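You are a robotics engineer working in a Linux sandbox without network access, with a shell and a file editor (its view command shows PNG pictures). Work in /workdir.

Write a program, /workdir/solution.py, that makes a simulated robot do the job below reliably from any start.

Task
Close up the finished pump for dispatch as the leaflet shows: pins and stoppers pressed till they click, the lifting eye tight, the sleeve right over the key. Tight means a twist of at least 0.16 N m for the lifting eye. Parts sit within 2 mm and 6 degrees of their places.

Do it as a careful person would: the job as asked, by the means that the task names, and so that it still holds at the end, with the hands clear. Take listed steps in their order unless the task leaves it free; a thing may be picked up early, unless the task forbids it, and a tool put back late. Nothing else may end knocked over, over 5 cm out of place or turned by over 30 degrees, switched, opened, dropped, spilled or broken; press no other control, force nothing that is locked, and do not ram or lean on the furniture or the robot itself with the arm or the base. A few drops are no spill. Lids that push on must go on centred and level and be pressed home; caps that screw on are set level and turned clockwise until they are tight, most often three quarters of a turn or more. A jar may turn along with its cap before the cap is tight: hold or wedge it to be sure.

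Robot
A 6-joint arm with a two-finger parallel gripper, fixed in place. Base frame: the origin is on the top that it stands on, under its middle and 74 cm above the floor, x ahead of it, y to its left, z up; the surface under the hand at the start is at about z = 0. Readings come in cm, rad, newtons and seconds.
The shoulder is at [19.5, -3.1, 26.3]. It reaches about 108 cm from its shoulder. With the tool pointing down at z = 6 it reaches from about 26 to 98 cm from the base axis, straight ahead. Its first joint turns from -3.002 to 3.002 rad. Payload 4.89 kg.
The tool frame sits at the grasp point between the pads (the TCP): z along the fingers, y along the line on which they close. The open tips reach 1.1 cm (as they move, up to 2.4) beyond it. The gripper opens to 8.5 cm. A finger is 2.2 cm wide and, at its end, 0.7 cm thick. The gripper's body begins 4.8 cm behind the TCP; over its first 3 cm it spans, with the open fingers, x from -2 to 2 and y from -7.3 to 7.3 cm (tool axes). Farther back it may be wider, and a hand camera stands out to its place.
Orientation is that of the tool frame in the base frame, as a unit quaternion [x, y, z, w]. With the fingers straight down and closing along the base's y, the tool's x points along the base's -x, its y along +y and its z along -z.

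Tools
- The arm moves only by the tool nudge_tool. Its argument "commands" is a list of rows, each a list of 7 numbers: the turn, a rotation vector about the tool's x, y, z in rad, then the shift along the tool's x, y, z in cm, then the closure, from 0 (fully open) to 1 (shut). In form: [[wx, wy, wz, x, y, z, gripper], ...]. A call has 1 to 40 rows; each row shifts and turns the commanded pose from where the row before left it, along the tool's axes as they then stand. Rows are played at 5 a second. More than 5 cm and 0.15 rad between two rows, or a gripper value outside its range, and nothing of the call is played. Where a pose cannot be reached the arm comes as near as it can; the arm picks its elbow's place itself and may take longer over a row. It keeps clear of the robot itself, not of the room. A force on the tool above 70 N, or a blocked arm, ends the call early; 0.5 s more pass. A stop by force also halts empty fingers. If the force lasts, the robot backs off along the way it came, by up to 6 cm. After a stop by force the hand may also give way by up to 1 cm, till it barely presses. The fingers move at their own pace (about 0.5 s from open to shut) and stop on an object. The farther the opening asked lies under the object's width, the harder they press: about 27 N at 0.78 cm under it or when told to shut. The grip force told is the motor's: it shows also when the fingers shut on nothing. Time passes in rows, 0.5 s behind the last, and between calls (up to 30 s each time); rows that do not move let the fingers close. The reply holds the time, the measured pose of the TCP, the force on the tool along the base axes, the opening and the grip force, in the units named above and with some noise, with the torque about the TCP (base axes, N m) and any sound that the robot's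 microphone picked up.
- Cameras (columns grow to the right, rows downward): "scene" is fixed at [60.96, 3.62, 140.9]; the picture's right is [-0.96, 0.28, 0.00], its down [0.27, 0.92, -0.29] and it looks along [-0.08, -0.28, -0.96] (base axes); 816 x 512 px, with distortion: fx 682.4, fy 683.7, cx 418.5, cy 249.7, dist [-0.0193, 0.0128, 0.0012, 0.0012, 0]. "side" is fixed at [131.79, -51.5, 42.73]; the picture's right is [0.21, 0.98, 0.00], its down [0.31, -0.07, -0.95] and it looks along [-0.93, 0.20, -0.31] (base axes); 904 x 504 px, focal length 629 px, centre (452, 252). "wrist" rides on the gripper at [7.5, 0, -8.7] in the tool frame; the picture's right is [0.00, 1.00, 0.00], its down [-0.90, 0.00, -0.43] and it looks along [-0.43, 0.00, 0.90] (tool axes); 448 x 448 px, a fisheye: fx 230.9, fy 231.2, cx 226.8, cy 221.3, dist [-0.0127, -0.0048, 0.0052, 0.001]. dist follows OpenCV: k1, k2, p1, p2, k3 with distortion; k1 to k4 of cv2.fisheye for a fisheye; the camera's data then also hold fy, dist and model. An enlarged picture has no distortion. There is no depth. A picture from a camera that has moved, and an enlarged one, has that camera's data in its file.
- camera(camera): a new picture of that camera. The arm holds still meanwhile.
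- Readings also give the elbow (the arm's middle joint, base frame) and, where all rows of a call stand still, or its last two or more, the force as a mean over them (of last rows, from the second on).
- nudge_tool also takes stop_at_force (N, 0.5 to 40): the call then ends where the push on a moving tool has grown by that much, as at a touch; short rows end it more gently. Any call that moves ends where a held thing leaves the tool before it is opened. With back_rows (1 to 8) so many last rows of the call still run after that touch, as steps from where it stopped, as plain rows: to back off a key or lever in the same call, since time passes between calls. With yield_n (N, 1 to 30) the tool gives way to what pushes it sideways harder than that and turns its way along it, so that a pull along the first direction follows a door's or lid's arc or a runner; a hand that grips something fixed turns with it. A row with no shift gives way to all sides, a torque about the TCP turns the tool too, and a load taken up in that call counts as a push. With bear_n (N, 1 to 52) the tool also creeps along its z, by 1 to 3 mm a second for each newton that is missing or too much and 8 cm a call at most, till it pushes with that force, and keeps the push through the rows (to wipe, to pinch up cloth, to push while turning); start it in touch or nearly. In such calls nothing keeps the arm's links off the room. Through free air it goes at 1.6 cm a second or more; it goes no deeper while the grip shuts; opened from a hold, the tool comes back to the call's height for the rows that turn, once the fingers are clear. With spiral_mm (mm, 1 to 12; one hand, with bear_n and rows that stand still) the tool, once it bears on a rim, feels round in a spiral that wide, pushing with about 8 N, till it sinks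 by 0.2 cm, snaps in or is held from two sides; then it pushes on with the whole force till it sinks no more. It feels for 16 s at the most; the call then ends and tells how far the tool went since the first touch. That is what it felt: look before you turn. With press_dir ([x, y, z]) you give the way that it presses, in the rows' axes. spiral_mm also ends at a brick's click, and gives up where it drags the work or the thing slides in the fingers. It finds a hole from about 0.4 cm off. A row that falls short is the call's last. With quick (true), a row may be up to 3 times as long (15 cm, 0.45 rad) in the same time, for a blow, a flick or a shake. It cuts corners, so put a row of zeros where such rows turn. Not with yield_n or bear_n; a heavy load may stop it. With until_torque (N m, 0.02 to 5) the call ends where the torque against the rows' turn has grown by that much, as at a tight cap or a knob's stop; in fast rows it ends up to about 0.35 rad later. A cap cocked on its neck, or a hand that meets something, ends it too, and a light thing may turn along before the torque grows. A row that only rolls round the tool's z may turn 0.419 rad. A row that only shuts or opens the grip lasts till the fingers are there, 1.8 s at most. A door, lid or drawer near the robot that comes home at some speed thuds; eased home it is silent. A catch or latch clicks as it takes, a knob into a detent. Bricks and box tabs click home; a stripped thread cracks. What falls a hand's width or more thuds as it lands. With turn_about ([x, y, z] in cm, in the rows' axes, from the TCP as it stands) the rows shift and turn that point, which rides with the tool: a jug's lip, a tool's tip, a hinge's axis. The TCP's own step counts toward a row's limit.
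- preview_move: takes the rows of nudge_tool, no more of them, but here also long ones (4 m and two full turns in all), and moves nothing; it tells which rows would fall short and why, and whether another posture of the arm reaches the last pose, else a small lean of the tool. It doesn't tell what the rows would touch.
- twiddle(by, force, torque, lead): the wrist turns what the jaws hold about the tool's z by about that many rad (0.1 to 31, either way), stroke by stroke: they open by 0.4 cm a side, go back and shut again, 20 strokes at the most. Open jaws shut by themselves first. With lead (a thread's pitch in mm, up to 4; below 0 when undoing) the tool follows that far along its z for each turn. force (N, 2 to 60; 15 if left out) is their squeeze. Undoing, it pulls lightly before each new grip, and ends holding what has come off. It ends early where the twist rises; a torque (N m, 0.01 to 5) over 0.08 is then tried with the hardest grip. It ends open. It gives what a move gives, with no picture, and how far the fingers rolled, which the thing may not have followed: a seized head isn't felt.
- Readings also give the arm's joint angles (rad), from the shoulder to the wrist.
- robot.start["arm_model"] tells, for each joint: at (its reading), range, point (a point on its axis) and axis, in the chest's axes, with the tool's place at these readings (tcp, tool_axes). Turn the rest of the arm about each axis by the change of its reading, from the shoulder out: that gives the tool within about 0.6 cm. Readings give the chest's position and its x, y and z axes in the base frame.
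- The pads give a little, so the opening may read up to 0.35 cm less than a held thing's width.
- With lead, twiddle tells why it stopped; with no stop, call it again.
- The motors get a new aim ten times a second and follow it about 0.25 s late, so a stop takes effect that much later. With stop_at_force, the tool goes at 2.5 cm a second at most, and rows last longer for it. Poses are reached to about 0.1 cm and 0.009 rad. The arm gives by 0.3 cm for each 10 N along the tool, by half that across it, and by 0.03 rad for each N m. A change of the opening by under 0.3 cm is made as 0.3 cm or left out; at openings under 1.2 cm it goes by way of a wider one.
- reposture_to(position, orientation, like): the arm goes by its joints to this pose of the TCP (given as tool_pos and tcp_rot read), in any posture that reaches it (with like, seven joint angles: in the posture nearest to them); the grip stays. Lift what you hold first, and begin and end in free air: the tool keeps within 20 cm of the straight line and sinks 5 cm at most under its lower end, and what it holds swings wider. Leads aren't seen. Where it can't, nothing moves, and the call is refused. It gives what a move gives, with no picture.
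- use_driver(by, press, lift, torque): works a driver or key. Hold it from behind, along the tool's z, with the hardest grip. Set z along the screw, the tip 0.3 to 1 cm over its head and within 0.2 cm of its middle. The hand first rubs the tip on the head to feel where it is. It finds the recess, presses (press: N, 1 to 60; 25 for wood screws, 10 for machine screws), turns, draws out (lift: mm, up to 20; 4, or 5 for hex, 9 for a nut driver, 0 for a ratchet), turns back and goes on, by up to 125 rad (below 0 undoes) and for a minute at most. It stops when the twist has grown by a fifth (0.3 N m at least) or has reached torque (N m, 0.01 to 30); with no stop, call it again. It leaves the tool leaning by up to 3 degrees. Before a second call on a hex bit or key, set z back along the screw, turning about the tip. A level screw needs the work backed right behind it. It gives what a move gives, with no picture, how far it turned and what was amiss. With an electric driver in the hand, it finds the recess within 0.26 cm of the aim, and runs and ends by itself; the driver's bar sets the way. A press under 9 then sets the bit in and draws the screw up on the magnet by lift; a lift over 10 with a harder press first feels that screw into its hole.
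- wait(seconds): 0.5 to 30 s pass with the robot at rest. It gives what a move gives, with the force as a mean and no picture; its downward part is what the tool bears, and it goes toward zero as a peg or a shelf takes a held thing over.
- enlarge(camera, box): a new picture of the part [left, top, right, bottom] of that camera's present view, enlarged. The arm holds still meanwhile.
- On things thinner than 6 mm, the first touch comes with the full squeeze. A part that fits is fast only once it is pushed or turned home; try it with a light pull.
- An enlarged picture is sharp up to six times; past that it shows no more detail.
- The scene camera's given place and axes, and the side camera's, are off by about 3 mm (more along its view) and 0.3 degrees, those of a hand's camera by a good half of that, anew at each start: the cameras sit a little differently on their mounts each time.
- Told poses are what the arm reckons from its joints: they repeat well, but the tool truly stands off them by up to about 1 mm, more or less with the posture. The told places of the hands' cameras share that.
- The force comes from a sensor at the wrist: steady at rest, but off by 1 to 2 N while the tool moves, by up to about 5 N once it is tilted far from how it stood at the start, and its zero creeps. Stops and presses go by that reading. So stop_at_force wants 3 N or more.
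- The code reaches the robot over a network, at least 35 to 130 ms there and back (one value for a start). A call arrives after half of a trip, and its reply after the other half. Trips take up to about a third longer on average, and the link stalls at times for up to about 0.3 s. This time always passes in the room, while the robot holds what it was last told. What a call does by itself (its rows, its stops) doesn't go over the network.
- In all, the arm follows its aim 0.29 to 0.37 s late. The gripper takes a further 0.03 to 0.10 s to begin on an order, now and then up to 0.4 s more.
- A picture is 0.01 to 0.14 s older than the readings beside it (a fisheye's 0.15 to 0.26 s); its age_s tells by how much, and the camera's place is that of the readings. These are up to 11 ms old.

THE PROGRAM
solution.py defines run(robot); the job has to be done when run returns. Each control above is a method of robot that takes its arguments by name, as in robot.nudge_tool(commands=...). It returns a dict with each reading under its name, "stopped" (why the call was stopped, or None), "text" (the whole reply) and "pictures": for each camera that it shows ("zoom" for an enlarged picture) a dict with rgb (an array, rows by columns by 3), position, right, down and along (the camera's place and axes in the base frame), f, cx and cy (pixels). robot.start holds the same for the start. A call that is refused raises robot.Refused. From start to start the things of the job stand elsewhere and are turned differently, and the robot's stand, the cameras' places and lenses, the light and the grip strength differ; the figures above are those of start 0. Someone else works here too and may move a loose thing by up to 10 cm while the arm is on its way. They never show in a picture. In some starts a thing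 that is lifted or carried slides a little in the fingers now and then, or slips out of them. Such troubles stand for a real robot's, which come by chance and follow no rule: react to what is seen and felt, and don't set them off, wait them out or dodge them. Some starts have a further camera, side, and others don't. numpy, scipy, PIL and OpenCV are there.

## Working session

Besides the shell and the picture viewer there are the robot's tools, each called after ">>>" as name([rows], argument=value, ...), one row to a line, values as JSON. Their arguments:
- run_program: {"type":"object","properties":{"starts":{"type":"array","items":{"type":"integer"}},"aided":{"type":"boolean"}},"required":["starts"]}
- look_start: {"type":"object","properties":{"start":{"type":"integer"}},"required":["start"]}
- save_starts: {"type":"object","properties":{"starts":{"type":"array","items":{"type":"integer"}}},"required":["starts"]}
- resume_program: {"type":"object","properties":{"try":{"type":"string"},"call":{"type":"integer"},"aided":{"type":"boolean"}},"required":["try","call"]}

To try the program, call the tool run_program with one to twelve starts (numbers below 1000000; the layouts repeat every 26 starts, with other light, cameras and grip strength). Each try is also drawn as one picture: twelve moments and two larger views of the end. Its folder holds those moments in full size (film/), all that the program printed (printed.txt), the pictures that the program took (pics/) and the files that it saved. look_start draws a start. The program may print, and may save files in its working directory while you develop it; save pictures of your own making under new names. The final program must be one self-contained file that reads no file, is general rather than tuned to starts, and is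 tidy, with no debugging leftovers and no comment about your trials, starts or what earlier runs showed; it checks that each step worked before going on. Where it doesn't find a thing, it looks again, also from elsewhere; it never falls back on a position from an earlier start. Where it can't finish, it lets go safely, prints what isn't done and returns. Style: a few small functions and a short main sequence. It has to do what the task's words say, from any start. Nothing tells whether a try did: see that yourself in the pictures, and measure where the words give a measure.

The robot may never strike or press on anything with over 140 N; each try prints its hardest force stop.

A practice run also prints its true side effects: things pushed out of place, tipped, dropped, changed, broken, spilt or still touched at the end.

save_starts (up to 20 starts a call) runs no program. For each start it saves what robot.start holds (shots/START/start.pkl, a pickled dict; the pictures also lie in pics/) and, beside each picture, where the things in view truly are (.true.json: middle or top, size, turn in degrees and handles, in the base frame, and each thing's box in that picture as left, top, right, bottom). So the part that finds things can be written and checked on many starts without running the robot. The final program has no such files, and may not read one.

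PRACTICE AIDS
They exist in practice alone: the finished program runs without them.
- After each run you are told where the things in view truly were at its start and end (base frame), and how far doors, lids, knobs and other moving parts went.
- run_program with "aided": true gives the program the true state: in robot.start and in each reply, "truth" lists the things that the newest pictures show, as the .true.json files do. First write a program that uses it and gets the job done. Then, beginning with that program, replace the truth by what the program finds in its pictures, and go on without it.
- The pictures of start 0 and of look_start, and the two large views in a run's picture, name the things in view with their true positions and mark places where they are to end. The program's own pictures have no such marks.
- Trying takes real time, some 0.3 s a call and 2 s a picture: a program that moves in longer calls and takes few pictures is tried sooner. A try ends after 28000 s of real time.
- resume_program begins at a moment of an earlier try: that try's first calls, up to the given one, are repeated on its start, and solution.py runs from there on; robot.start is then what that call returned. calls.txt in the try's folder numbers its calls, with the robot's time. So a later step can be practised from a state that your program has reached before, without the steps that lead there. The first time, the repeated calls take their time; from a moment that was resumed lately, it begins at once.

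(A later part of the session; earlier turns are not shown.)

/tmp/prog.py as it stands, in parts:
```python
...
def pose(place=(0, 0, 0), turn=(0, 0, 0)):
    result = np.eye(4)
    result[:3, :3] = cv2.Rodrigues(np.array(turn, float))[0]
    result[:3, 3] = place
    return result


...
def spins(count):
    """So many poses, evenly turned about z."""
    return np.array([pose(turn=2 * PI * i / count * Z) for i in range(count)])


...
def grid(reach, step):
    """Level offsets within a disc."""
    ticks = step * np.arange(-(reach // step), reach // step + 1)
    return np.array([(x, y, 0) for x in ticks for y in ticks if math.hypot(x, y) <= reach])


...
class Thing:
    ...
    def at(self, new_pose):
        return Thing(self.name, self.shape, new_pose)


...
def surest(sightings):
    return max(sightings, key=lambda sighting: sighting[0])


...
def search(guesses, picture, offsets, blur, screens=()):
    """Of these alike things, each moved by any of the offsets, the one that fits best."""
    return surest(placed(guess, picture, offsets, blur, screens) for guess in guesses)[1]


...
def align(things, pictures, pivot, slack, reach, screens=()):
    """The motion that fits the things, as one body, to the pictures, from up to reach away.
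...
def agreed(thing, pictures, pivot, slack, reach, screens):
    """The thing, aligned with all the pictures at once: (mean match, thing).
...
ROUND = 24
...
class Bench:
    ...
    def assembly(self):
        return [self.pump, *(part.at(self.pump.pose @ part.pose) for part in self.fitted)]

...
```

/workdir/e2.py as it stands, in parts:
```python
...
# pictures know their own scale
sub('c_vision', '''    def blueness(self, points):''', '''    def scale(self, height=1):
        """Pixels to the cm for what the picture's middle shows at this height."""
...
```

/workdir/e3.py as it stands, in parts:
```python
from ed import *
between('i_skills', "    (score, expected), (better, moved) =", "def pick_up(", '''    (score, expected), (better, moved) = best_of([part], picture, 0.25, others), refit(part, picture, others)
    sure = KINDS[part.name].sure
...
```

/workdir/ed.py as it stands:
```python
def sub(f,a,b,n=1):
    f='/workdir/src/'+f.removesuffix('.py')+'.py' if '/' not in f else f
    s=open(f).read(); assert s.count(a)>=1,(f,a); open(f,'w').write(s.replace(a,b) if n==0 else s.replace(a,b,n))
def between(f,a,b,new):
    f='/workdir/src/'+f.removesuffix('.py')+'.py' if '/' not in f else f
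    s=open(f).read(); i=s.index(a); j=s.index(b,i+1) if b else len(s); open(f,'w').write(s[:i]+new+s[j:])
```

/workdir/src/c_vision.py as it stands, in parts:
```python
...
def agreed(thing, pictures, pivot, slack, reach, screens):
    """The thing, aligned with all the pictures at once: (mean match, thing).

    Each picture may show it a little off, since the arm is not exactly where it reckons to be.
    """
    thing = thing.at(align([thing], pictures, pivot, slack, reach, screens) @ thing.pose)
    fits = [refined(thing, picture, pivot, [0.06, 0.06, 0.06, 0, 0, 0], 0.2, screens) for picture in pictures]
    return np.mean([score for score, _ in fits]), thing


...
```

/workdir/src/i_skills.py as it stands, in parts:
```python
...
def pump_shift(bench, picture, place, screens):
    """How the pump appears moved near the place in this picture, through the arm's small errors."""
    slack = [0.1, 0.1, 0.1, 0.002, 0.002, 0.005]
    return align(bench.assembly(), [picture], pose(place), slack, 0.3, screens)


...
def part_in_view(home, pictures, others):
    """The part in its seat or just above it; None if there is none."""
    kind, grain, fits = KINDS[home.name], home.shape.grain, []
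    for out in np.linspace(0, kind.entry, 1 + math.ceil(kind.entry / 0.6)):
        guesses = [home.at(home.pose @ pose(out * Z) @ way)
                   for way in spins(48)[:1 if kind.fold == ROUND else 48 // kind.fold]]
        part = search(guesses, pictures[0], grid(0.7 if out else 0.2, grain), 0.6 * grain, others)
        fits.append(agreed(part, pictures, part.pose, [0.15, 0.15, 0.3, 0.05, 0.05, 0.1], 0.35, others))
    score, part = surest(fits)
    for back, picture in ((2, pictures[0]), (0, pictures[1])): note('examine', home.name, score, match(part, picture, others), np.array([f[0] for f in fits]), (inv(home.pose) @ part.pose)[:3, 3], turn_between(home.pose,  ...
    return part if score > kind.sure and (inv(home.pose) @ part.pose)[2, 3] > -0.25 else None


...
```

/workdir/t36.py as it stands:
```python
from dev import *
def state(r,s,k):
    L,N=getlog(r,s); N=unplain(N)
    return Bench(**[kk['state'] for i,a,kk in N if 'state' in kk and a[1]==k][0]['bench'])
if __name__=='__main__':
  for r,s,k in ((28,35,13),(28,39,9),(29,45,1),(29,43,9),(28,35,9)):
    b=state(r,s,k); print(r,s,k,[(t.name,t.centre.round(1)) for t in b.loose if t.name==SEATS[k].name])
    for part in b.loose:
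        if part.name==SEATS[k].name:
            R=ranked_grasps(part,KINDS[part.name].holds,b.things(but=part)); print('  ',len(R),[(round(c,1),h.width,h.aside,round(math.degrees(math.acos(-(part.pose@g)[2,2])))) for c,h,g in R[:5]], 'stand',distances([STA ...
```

```bash
cd /workdir && export OPENBLAS_NUM_THREADS=1 && cat > /tmp/e.py <<'EOF'
from ed import *
between('i_skills', "    for out in np.linspace(0, kind.entry, 1 + math.ceil", "    score, part = surest(fits)", """    for out, picture in itertools.product(np.linspace(0, kind.entry, 1 + math.ceil(kind.entry / 0.6)), pictures):
        guesses = [home.at(home.pose @ pose(out * Z) @ way)
                   for way in spins(48)[:1 if kind.fold == ROUND else 48 // kind.fold]]
        part, tilt = search(guesses, picture, grid(0.7 if out else 0.2, grain), 0.6 * grain, others), 0.12 if out else 0.05
        fits.append(agreed(part, pictures, part.pose, [0.15, 0.15, 0.3, tilt, tilt, 0.1], 0.35, others))
""")
sub('i_skills', """    slack = [0.1, 0.1, 0.1, 0.002, 0.002, 0.005]
    return align(bench.assembly(), [picture], pose(place), slack, 0.3, screens)""", """    slack = [0.07, 0.07, 0.07, 0.002, 0.002, 0.005]
    return align(bench.assembly(), [picture], pose(place), slack, 0.22, screens)""")
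sub('c_vision', "[0.06, 0.06, 0.06, 0, 0, 0], 0.2, screens)", "[0.1, 0.1, 0.1, 0, 0, 0], 0.25, screens)")
EOF
python /tmp/e.py; (python t39.py 31 83 examine eye 14; python t39.py 31 82 examine key;  python t39.py 31 82 examine eye) > /tmp/o1 2>&1 & (python t39.py 31 89 examine pin 14; python t39.py 31 88 examine eye 8) > /tmp/o2 2>&1; wait; cat /tmp/o1 /tmp/o2
```

```text
397 old 0.32 [0.032 0.071 1.253] new 0.46 [0.22  0.005 1.255] [-0.031  0.039  1.558] 2s
401 old 0.36 [-0.545 -0.33   0.359] new 0.44 [0.146 0.006 1.243] [-0.017  0.074  1.573] 2s
433 old 0.32 [ 0.008 -0.09   1.01 ] new 0.6 [ 0.057 -0.094  1.118] [-0.098  0.113  1.664] 2s
532 old 0.31 [ 0.001 -0.088  1.   ] new 0.5 [ 0.099 -0.115  0.957] [-0.004  0.047  1.679] 2s
550 old 0.3 [-0.009 -0.093  1.   ] new 0.51 [ 0.126 -0.029  1.196] [-0.088  0.074  1.613] 2s
569 old 0.32 [ 0.028 -0.076  1.01 ] new 0.58 [ 0.047 -0.101  1.116] [-0.098  0.131  1.662] 1s
593 old 0.34 [-0.542 -0.325  0.334] new 0.51 [0.213 0.015 1.243] [-0.049  0.029  1.576] 1s
694 old 0.34 [ 0.043 -0.065  1.013] new 0.58 [ 0.06  -0.089  1.124] [-0.098  0.115  1.661] 1s
802 old 0.35 [-0.492 -0.304  0.392] new 0.52 [ 0.195 -0.001  1.23 ] [-0.046  0.042  1.583] 1s
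826 old 0.35 [ 0.021 -0.077  1.014] new 0.58 [ 0.059 -0.087  1.107] [-0.079  0.108  1.67 ] 1s
925 old 0.24 [-0.411 -0.27   0.488] new 0.58 [ 0.069 -0.086  1.12 ] [-0.095  0.118  1.633] 1s
1062 old 0.11 [ 0.478 -0.422  0.389] new 0.19 [-0.635 -0.492  0.532] [-0.019 -0.072  2.889] 1s
1092 old 0.47 [0.006 0.119 0.925] new 0.58 [-0.015  0.042  0.936] [0.012 0.03  1.513] 1s
1173 old 0.59 [0.027 0.103 0.091] new 0.62 [0.079 0.027 0.087] [-0.028  0.005  1.641] 1s
718 old 0.44 [ 0.569 -0.112  0.239] new 0.42 [ 0.548 -0.121  0.252] [-0.008 -0.     0.   ] 1s
747 old 0.75 [-0.012 -0.037 -0.054] new 0.75 [-0.013 -0.035 -0.055] [-0.01   0.003  0.006] 1s
577 old 0.11 [0.205 0.242 0.048] new 0.16 [ 0.167  0.244 -0.012] [0.025 0.035 2.383] 2s
624 old 0.67 [-0.016 -0.018  0.918] new 0.62 [-0.024 -0.017  0.919] [ 0.01  -0.012  2.927] 2s
706 old 0.63 [-0.023 -0.021  0.019] new 0.62 [-0.023 -0.021  0.019] [ 0.003  0.004 -0.049] 1s
140 old 0.83 [0.071 0.086 0.068] new 0.0 [0.057 0.17  0.   ] [ 0.  0. -0.] 0s
165 old 0.72 [-0.038 -0.034  0.271] new 0.79 [-0.038 -0.034  0.271] [-0.018  0.005 -0.   ] 1s
169 old 0.77 [-0.007 -0.025  0.289] new 0.78 [-0.007 -0.025  0.289] [ 0.008  0.037 -0.005] 1s
196 old 0.74 [ 0.07  -0.02   0.171] new 0.0 [0.057 0.17  0.   ] [ 0.  0. -0.] 0s
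238 old 0.79 [0.058 0.043 0.006] new 0.0 [-0.17   0.057  0.   ] [ 0.  0. -0.] 0s
261 old 0.1 [-0.513 -0.315  1.068] new 0.11 [ 0.111  0.058 -0.221] [ 0.006 -0.013  0.001] 1s
303 old 0.16 [ 0.233 -0.146  0.058] new 0.16 [ 0.246 -0.38   0.419] [-0.025 -0.131 -0.025] 1s
327 old 0.17 [ 0.218 -0.107 -0.005] new 0.18 [ 0.179 -0.546  0.624] [-0.131 -0.097 -0.   ] 1s
386 old 0.76 [ 0.047 -0.038  0.128] new 0.0 [0.057 0.17  0.   ] [ 0.  0. -0.] 0s
412 old 0.84 [-0.012  0.087  0.002] new 0.27 [0.138 0.184 0.153] [-0.004 -0.004 -0.   ] 0s
443 old 0.08 [-0.228 -0.532  1.723] new 0.07 [-0.39  -0.562  1.211] [-0.051 -0.086 -0.004] 1s
487 old 0.06 [ 0.072 -0.199  0.082] new 0.06 [ 0.072 -0.199  0.082] [ 0.007 -0.016 -0.   ] 1s
527 old 0.08 [ 0.655 -0.196  0.521] new 0.13 [-0.337 -0.639  1.704] [0.083 0.104 0.001] 1s
545 old 0.06 [0.253 0.03  0.042] new 0.05 [0.253 0.03  0.042] [-0.015 -0.022  0.001] 1s
437 old 0.05 [ 0.11  -0.711  0.422] new 0.12 [0.042 0.595 0.31 ] [0.034 0.172 2.363] 1s
456 old 0.1 [-0.05  -0.552  0.355] new 0.12 [-0.34  -0.012  0.036] [-0.004 -0.009  2.647] 1s
470 old 0.08 [-0.088 -0.592  0.422] new 0.15 [ 0.183  0.055 -0.055] [0.01  0.029 2.565] 1s
484 old 0.2 [ 0.273  0.161 -0.144] new 0.19 [ 0.273  0.161 -0.144] [-0.002  0.035  2.57 ] 1s
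498 old 0.06 [ 0.163  0.044 -0.047] new 0.14 [ 0.163  0.044 -0.047] [0.011 0.027 2.564] 1s
512 old 0.11 [ 0.216  0.104 -0.061] new 0.16 [-0.417  0.008 -0.028] [-0.013 -0.016  2.874] 1s
526 old 0.08 [-0.044 -0.539  0.349] new 0.15 [-0.329 -0.003  0.051] [-0.059  0.002  2.612] 1s
540 old 0.1 [ 0.204  0.091 -0.062] new 0.17 [-0.337 -0.008  0.071] [-0.051  0.011  2.642] 1s
```

```bash
cd /workdir && wc -l src/*.py && cat src/i_skills.py
```

```text
  175 src/a_geometry.py
  103 src/b_models.py
  266 src/c_vision.py
  187 src/d_body.py
  108 src/e_arm.py
  145 src/f_parts.py
  161 src/g_plan.py
  370 src/h_find.py
  388 src/i_skills.py
 1903 total


# ---------------------------------------------------------------- looking at a seat

def pump_shift(bench, picture, place, screens):
    """How the pump appears moved near the place in this picture, through the arm's small errors."""
    slack = [0.07, 0.07, 0.07, 0.002, 0.002, 0.005]
    return align(bench.assembly(), [picture], pose(place), slack, 0.22, screens)


def seal_in_view(home, pictures):
    """The seal in its port or on the port's rim; None if the port's blue ledge lies bare."""
    radius, overhang = home.shape.blocks[0].half_x + 0.1, 0
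    rim = apply(home.pose @ spins(48), np.array([(radius, -0.01, 0.5), (radius, 0.01, 0.5)]))
    for picture in pictures:
        edges = nearest_edges(picture, picture.project(rim), 0.5 * picture.pixels_per_cm(home.centre))[0]
        beyond = norm((picture.place_of(edges, rim[0, 0, 2]) - home.centre)[:, :2], axis=1) - radius
        overhang = max(overhang, np.percentile(beyond, 90))
    face, flange = (apply(home.pose, circle(radius + more, 0.45)) for more in (-0.4, 0.25))
    tint = np.mean([picture.blueness(face) - picture.blueness(flange) for picture in pictures])
    for back, picture in ((2, pictures[0]), (0, pictures[1])): note('examine', home.name, overhang, tint, thing=home, camera=picture.pose, back=back, screens=picture.screens[0].pose, w=5)  #DEV
    if overhang > 0.11:
        return best_of([home.at(home.pose @ pose(0.35 * Z))], pictures[0], radius)[1]
    return home if tint < 0.11 else None


def part_in_view(home, pictures, others):
    """The part in its seat or just above it; None if there is none."""
    kind, grain, fits = KINDS[home.name], home.shape.grain, []
    for out, picture in itertools.product(np.linspace(0, kind.entry, 1 + math.ceil(kind.entry / 0.6)), pictures):
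        guesses = [home.at(home.pose @ pose(out * Z) @ way)
                   for way in spins(48)[:1 if kind.fold == ROUND else 48 // kind.fold]]
        part, tilt = search(guesses, picture, grid(0.7 if out else 0.2, grain), 0.6 * grain, others), 0.12 if out else 0.05
        fits.append(agreed(part, pictures, part.pose, [0.15, 0.15, 0.3, tilt, tilt, 0.1], 0.35, others))
    score, part = surest(fits)
    for back, picture in ((2, pictures[0]), (0, pictures[1])): note('examine', home.name, score, match(part, picture, others), np.array([f[0] for f in fits]), (inv(home.pose) @ part.pose)[:3, 3], turn_between(home.pose, part.pose), thing=part, camera=picture.pose, back=back, screens=picture.screens[0].pose, w=1)  #DEV
    return part if score > kind.sure and (inv(home.pose) @ part.pose)[2, 3] > -0.25 else None


def examine(arm, bench, seat):
    """The part that lies in or on the seat, as seen from two sides; None if there is none."""
    home = bench.part_at(seat)
    pictures = two_views(arm, home.centre, home.shape.radius, [*bench.things(), home])
    for picture in pictures:
        picture.pose = inv(pump_shift(bench, picture, home.centre, [home])) @ picture.pose
    return seal_in_view(home, pictures) if 'seal' in seat.name else part_in_view(home, pictures, bench.assembly())


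def misfit(bench, seat, part):
    """How far the part is off its seat: sideways, outward, and in its turn."""
    home = bench.part_at(seat)
    offset = (part.centre - home.centre) @ home.pose[:3, :3]
    turns = np.array([turn_between(home.pose @ spin, part.pose) for spin in spins(seat.fold)])
    return norm(offset[:2]), offset[2], norm(turns * (1, 1, seat.fold < ROUND), axis=1).min()


def is_home(bench, seat, part):
    limits = (0.25, 0.35 if seat.name == 'pin' else 0.2, 0.11)        # a pin's depth is felt better than seen
    return part is not None and np.all(np.less(misfit(bench, seat, part), limits))


def is_started(bench, seat, part):
    """Whether the part has found its seat, and only has to be nudged, pressed or screwed home."""
    limits = (2 if 'seal' in seat.name else 0.3, KINDS[seat.name].caught + 0.1, 0.2)
    return part is not None and seat.name in FASTENERS and np.all(np.less(misfit(bench, seat, part), limits))


# ---------------------------------------------------------------- fetching a part

def free_spots(bench, part):
    """A few places on the bench, within easy reach, with much room round them."""
    places = apply(bench.pump.pose, grid(WORK_AREA, 2)) * (1, 1, 0)
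    room = distances(bench.things(but=part), places + 0.3 * Z, 10) - part.shape.radius
    inside = bench.inset(places)
    merit = np.minimum(room, inside) - 0.25 * (abs(norm((places - SHOULDER)[:, :2], axis=1) - 60) - 12).clip(0)
    merit[(room < 1) | (inside < 2)] = -np.inf
    chosen = []
    while merit.max() > -np.inf and len(chosen) < 4:
        chosen.append(places[merit.argmax()])
        merit[norm(places - chosen[-1], axis=1) < 8] = -np.inf
    return chosen


def choose(bench, seat, shunned):
    """The part that is easiest to bring to this seat, or that is in its way, and the plan for it."""
    goals = bench.pump.pose @ seat.pose @ spins(seat.fold)
    parts = [part for part in bench.loose if part.name == seat.name]
    parts = list(filter(is_on_pump, parts)) or parts
    options = [(part, direct_plan(part, goals, bench.things(but=part), shunned)) for part in parts]
    if not any(plan and plan.cost < 7 + plan.hold.risk for _, plan in options):
        options += [(part, detour_plan(part, goals, bench.things(but=part), free_spots(bench, part), shunned))
                    for part in parts]
    options = [(part, plan) for part, plan in options if plan]
    if not options:
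        bench.mistakes += [part.centre for part in parts]
        raise Setback(f'no {seat.name} is to be had')
    return min(options, key=lambda option: option[1].cost)


def in_fingers(arm, part, hold, grip):
    """The part in the tool's frame, once the fingers have centred it and perhaps squashed it."""
    held = part.at(inv(arm.pose) @ part.pose)
    held.pose[1, 3] = inv(grip)[1, 3]
    if hold.soft:
        squash = np.diag([1, (arm.opening + 0.15) / hold.width, 1, 1])
        held.shape = seal_shape(hold.width / 2, at=inv(held.pose) @ squash @ held.pose)
    return held


def approach(arm, bench, part, plan):
    """Hovers over the part and corrects its pose; returns whether it lies as the plan takes it to."""
    arm.grip(plan.hold.wide)
    arm.travel(hover(part.pose @ plan.grip), bench.things())
    picture, others = arm.hand_picture(part.centre, part.shape.radius + 1.2), bench.things(but=part)
    (score, expected), (better, moved) = best_of([part], picture, 0.25, others), refit(part, picture, others)
    sure = KINDS[part.name].sure
    note('hover', part.name, score, expected.centre - part.centre, 'MOVED' if better > max(score + 0.1, sure) else '', better, len(outline([part], picture, others)) / len(outline([part], picture)), thing=moved if better > max(score + 0.1, sure) else expected, tool=arm.pose, w=arm.opening)  #DEV
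    if better > max(score + 0.1, sure):
        part.pose = moved.pose
        return False
    if score > 0.8 * sure:
        part.pose = expected.pose
    elif len(outline([part], picture, others)) > 0.8 * len(outline([part], picture)):       # nothing hides it
        bench.loose.remove(part)
        bench.mistakes.append(part.centre)
        raise Setback(f'the {part.name} is not where it was')
    return True


def pick_up(arm, bench, part, plan):
    tool, arm.clicked = part.pose @ plan.grip, False
    bench.loose.remove(part)
    arm.settle(hover(tool, 0.25))
    if arm.feel(tool, 5, 0.2) < 0.2:
        arm.grip(plan.hold.shut)
        arm.held, arm.hold = in_fingers(arm, part, plan.hold, plan.grip), plan.hold
    note('gripped', arm.opening, arm.squeeze, plan.hold.width, (inv(tool) @ arm.pose)[:3, 3], bool(arm.held))  #DEV
    if not arm.is_holding():
        let_go(arm, plan.hold)
        raise Setback(f'the fingers missed the {part.name}')
    arm.move(way_out(part) @ arm.pose)
    check_grip(arm)


def let_go(arm, hold):
    """Opens the fingers and draws back."""
    arm.held = None
    arm.grip(hold.wide)
    arm.move(hover(arm.pose))


def check_grip(arm):
    if not arm.is_holding():
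        raise Setback(f'the {arm.held.name} slipped out of the fingers')


def lay_down(arm, bench, lie):
    part, tool = Thing(arm.held.name, SHAPES[arm.held.name], lie), lie @ inv(arm.held.pose)
    tool = raised(tool, max(0, 0.1 - pad_corners(tool, arm.hold.gripped)[:, 2].min()))
    arm.travel(raised(tool, 3), bench.things())
    check_grip(arm)
    arm.move(raised(tool, 1.5))
    arm.feel(tool, 4)
    let_go(arm, arm.hold)
    locate(arm, bench, part.name, part.centre)


def put_aside(arm, bench):
    """Lays the held part on a free spot, tilted as little as its lie on the bench allows."""
    grip, name = inv(arm.held.pose), arm.held.name
    upright = resting(name, turn_between(pose(), pose(turn=PI * Y) @ arm.held.pose))
    for lies in (ways_to_lie(name, KINDS[name].rests), [upright]):
        ways = ways_down(lies, arm.hold, grip, free_spots(bench, arm.held), bench.things())
        if ways:
            return lay_down(arm, bench, ways[0][1])
    raise Setback(f'there is no room to put the {name} down')


def fetch(arm, bench, seat, shunned):
    """Gets a part for the seat into the hand, by way of a better place if need be; returns its goal."""
    for _ in range(6):
        for part in bench.loose:
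            if part.name == seat.name == 'sleeve' and not is_on_pump(part):
                find_mouth(arm, bench, part)
        part, plan = choose(bench, seat, shunned)
        note('PLAN', seat.name, plan.cost, plan.seated, part.centre, 'width', plan.hold.width, 'tilts', np.degrees(np.arccos(-np.array([(part.pose @ plan.grip)[2, 2], (plan.goal @ plan.grip)[2, 2]]).clip(-1, 1))).round())  #DEV
        shunned.append(part.pose @ plan.grip)         # a grasp that goes wrong is not tried again soon
        if not approach(arm, bench, part, plan):
            shunned.pop()
            continue
        pick_up(arm, bench, part, plan)
        if plan.seated:
            return plan.goal
        lay_down(arm, bench, plan.goal)
    raise Setback(f'the {seat.name} does not come to lie well')


# ---------------------------------------------------------------- fitting a part

def find_in_hand(arm, picture, screens):
    """The held part as the picture shows it: near where it was gripped, unless it has plainly slid."""
    part, grain = arm.held.at(arm.pose @ arm.held.pose), arm.held.shape.grain
    pads = arm.pose @ pose((tip_reach(arm.opening) - 0.5) * Z)
    score, steady = refined(part, picture, pads, [0.2, 0.1, 0.05, 0.02, 0.03, 0.04], 0.35, screens)
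    offsets, fits = grid(1, grain) @ pads[:3, [0, 2, 1]].T, []
    for angle in np.linspace(-0.6, 0.6, 9):
        swung = steady.at(pads @ pose(turn=angle * Y) @ inv(pads) @ steady.pose)
        fit, swung = placed(swung, picture, offsets, 0.6 * grain, screens)
        fits.append((fit - 0.4 * abs(angle), swung))
    better, slid = refined(surest(fits)[1], picture, pads, [0.2, 0.03, 0.2, 0.02, 0.1, 0.04], 0.2, screens)
    note('hand', part.name, score, (inv(pads) @ steady.pose @ inv(part.pose) @ pads)[:3, 3], turn_between(pads, steady.pose @ inv(part.pose) @ pads), 'SLID' if score < 0.3 else 'slid', better, (inv(pads) @ slid.pose @ inv(part.pose) @ pads)[:3, 3], turn_between(pads, slid.pose @ inv(part.pose) @ pads), arm.squeeze, thing=steady, held=arm.held, tool=arm.pose, w=arm.opening)  #DEV
    if max(score, better - 0.15) < 0.3:
        raise Setback(f'the {part.name} does not lie well in the fingers')
    return steady if score >= 0.3 else slid


def line_up(arm, bench, goal):
    """Looks at the held part before its seat: corrects its pose in the hand and returns the seat's."""
    arm.travel(goal @ pose((KINDS[arm.held.name].entry + LOOKOUT) * Z) @ inv(arm.held.pose), bench.things())
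    check_grip(arm)
    part = arm.held.at(arm.pose @ arm.held.pose)
    picture = arm.hand_picture((part.centre + goal[:3, 3]) / 2, part.shape.radius + 3)
    part = find_in_hand(arm, picture, bench.assembly())
    arm.held.pose = inv(arm.pose) @ part.pose
    note('pump', (pump_shift(bench, picture, goal[:3, 3], [part]) @ goal)[:3, 3] - goal[:3, 3])  #DEV
    return pump_shift(bench, picture, goal[:3, 3], [part]) @ goal


def try_in(arm, goal):
    """Feels the held part into its seat, as far as the fingers can take it; returns whether it went."""
    kind, grip, inward = KINDS[arm.held.name], inv(arm.held.pose), -goal[:3, 2]
    short = shortfall(arm.held.name, arm.hold, grip)

    def is_in():
        note('in', (inv(goal) @ arm.pose @ arm.held.pose)[:3, 3], short, arm.force, bool(arm.stopped), arm.clicked, arm.squeeze)  #DEV
        check_grip(arm)
        *aside, out = (inv(goal) @ arm.pose @ arm.held.pose)[:3, 3]
        return norm(aside) < 0.5 and out < max(kind.caught, short + 0.15)

    if short > kind.short[1] + 0.3:
        raise Setback(f'the {arm.held.name} has slid too far in the fingers')
    arm.settle(goal @ pose((kind.entry + 0.6) * Z) @ grip)
    arm.feel(goal @ pose((short - GIVE * kind.push) * Z) @ grip, max(4, kind.push))
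    if kind.push and not is_in():
        arm.bear(inward, kind.push, 3, spiral_mm=4)
        note('SPIRAL', arm.text[-130:])  #DEV
    if is_in() and kind.push and short < 0.1:
        arm.bear(inward, kind.push, 12, yield_n=2)
    if is_in():
        return True
    arm.move(goal @ pose((kind.entry + LOOKOUT) * Z) @ grip)
    return False


def set_in(arm, bench, goal):
    if not any(try_in(arm, line_up(arm, bench, goal)) for _ in range(3)):
        raise Setback(f'the {arm.held.name} does not go in')
    let_go(arm, arm.hold)


def centre_seal(arm, bench, seat):
    """Nudges a seal that has stayed on its port's rim to the middle, from two sides in turn."""
    if not is_started(bench, seat, seal := examine(arm, bench, seat)) or is_home(bench, seat, seal):
        return seal
    home, hold = bench.part_at(seat), KINDS[seat.name].holds[1]
    tools = np.array([tool for _, tool in grasps(home.at(home.pose @ pose(0.5 * Z)), [hold])])
    costs, way = visit_cost(tools, hold, home.centre, bench.things()), unit((seal.centre - home.centre) * (1, 1, 0))
    for _ in range(2):
        tool = tools[np.argmin(costs - 10 * abs(tools[:, :3, 1] @ way))]
        arm.grip(hold.width + 2.6)
        arm.travel(raised(tool, 2), bench.things())
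        arm.feel(tool, 4)
        arm.grip(hold.width - 0.15)
        let_go(arm, hold)
        way = tool[:3, 0]
    return examine(arm, bench, seat)


def press(arm, bench, seat):
    """Presses a pin or a stopper with the shut fingertips until it clicks home."""
    part = bench.part_at(seat)
    top = apply(part.pose, part.shape.corners.max(0) * Z[None])[0]
    tools, _ = viewpoints(top, tip_reach(0), bench.things(), [0, 0.25, -0.25])
    tools = np.array([raised(tool, 1.1 * abs(tool[2, 0])) for tool in tools])
    costs = crowding(raised(tools, 0.1), hand_balls(0), bench.things()) + crowding(hover(tools), hand_balls(0), [])
    tool = tools[np.argmin(costs + 20 * abs(tools[:, 2, 0]) + 0.2 * norm(tools - arm.pose, axis=(1, 2)))]
    arm.grip(0)
    arm.travel(raised(tool, 3), [*bench.things(), part])
    arm.settle(raised(tool, 1.5))
    for force in (26, 38):
        out = arm.feel(raised(tool, -GIVE * force - 0.4), force) - GIVE * force - 0.4
        note('press', out, arm.force, bool(arm.stopped), arm.clicked, abs(tool[2, 0]))  #DEV
        if out < 0.2 and arm.clicked:
            break
    arm.move(raised(tool, 3))
    if out >= 0.2:
        raise Setback(f'the {seat.name} sticks before it clicks')
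    return examine(arm, bench, seat)


def screw_in(arm, bench, seat):
    """Turns the eye, half a turn at a time, until it is tight."""
    eye = examine(arm, bench, seat)
    if not is_started(bench, seat, eye):
        raise Setback('the eye does not stand in its hole')
    home = bench.part_at(seat)
    across = eye.pose[:3, 0] @ home.pose[:3, :2]
    eye.pose = home.pose @ pose(misfit(bench, seat, eye)[1] * Z, math.atan2(across[1], across[0]) * Z)
    tool = next(tool for _, tool in grasps(eye, KINDS['eye'].holds[:1]))
    roll = joints(tool)[0, 5]
    start = (roll + PI / 2) % PI - PI / 2             # the wrist's angle at which the first stroke begins
    tool = tool @ pose(turn=(start - roll) * Z)
    arm.grip(5.2)
    arm.travel(raised(tool, 4), [*bench.things(), eye])
    for _ in range(24):
        arm.settle(tool)
        arm.grip(0)
        rows = math.ceil((PI / 2 - start) / 0.085)
        arm.send([(0, 0, (PI / 2 - start) / rows, 0, 0, 0)] * rows, bear_n=3, until_torque=0.25)
        note('stroke', arm.pose[:3, 3], arm.opening, arm.force, arm.torque, (arm.stopped or '')[:50])  #DEV
        arm.aim, tight = arm.pose, 'torque' in (arm.stopped or '')
        tool = raised(tool, arm.pose[2, 3] - tool[2, 3]) @ pose(turn=(-PI / 2 - start) * Z)
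        start = -PI / 2
        arm.grip(5.2)
        if tight:
            arm.move(raised(arm.pose, 4))
            return examine(arm, bench, seat)
        arm.move(tool @ pose(turn=PI / 2 * Z))
    raise Setback('the eye does not get tight')


FASTENERS = {'large seal': centre_seal, 'small seal': centre_seal, 'pin': press, 'stopper': press, 'eye': screw_in}


# ---------------------------------------------------------------- the job

def free_hand(arm, bench):
    if arm.is_holding():
        put_aside(arm, bench)
    arm.held = None


def regroup(arm, bench, seat):
    """After a setback: frees the hand and looks for the parts anew; returns the one at the seat, if any."""
    place = first_hit(arm.pose[:3, 3], arm.pose[:3, 3] * (1, 1, 0), bench.things())
    free_hand(arm, bench)
    bench.loose = [thing for thing in bench.loose if not is_on_pump(thing)]
    part = examine(arm, bench, seat)
    if part is None:
        review(arm, bench, seat.name, place)
    return part


def fill(arm, bench, seat):
    """Fills one seat, trying anew where something goes wrong; returns whether it is filled."""
    shunned, fastened = [], False
    for attempt in range(16):
        try:
            part = regroup(arm, bench, seat) if attempt else None
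            if part is None and all(thing.name != seat.name for thing in bench.loose):
                print(f'{seat.name}: there is none to be found')
                break
            if not is_home(bench, seat, part) and (fastened or not is_started(bench, seat, part)):
                fastened = False
                bench.loose += [part] if part else []
                set_in(arm, bench, fetch(arm, bench, seat, shunned))
            fastened = True
            part = FASTENERS.get(seat.name, examine)(arm, bench, seat)
            if not is_home(bench, seat, part):
                raise Setback(f'the {seat.name} does not sit right')
            bench.fitted.append(part.at(inv(bench.pump.pose) @ part.pose))
            return True
        except (Setback, arm.robot.Refused) as trouble:
            print(f'{seat.name}: {trouble}')
    return False


def run(robot):
    arm, bench, todo = Arm(robot), None, list(SEATS)
    try:
        bench = take_stock(arm)
        while todo and fill(arm, bench, todo[0]):
            todo.pop(0)
        free_hand(arm, bench)
        stand_by(arm, bearing(bench.pump.centre) + 1, bench.things())
    except (Setback, robot.Refused) as trouble:
        print(trouble)
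    print('Not fitted: ' + ', '.join(seat.name for seat in todo) if todo else 'The pump is closed up.')
```

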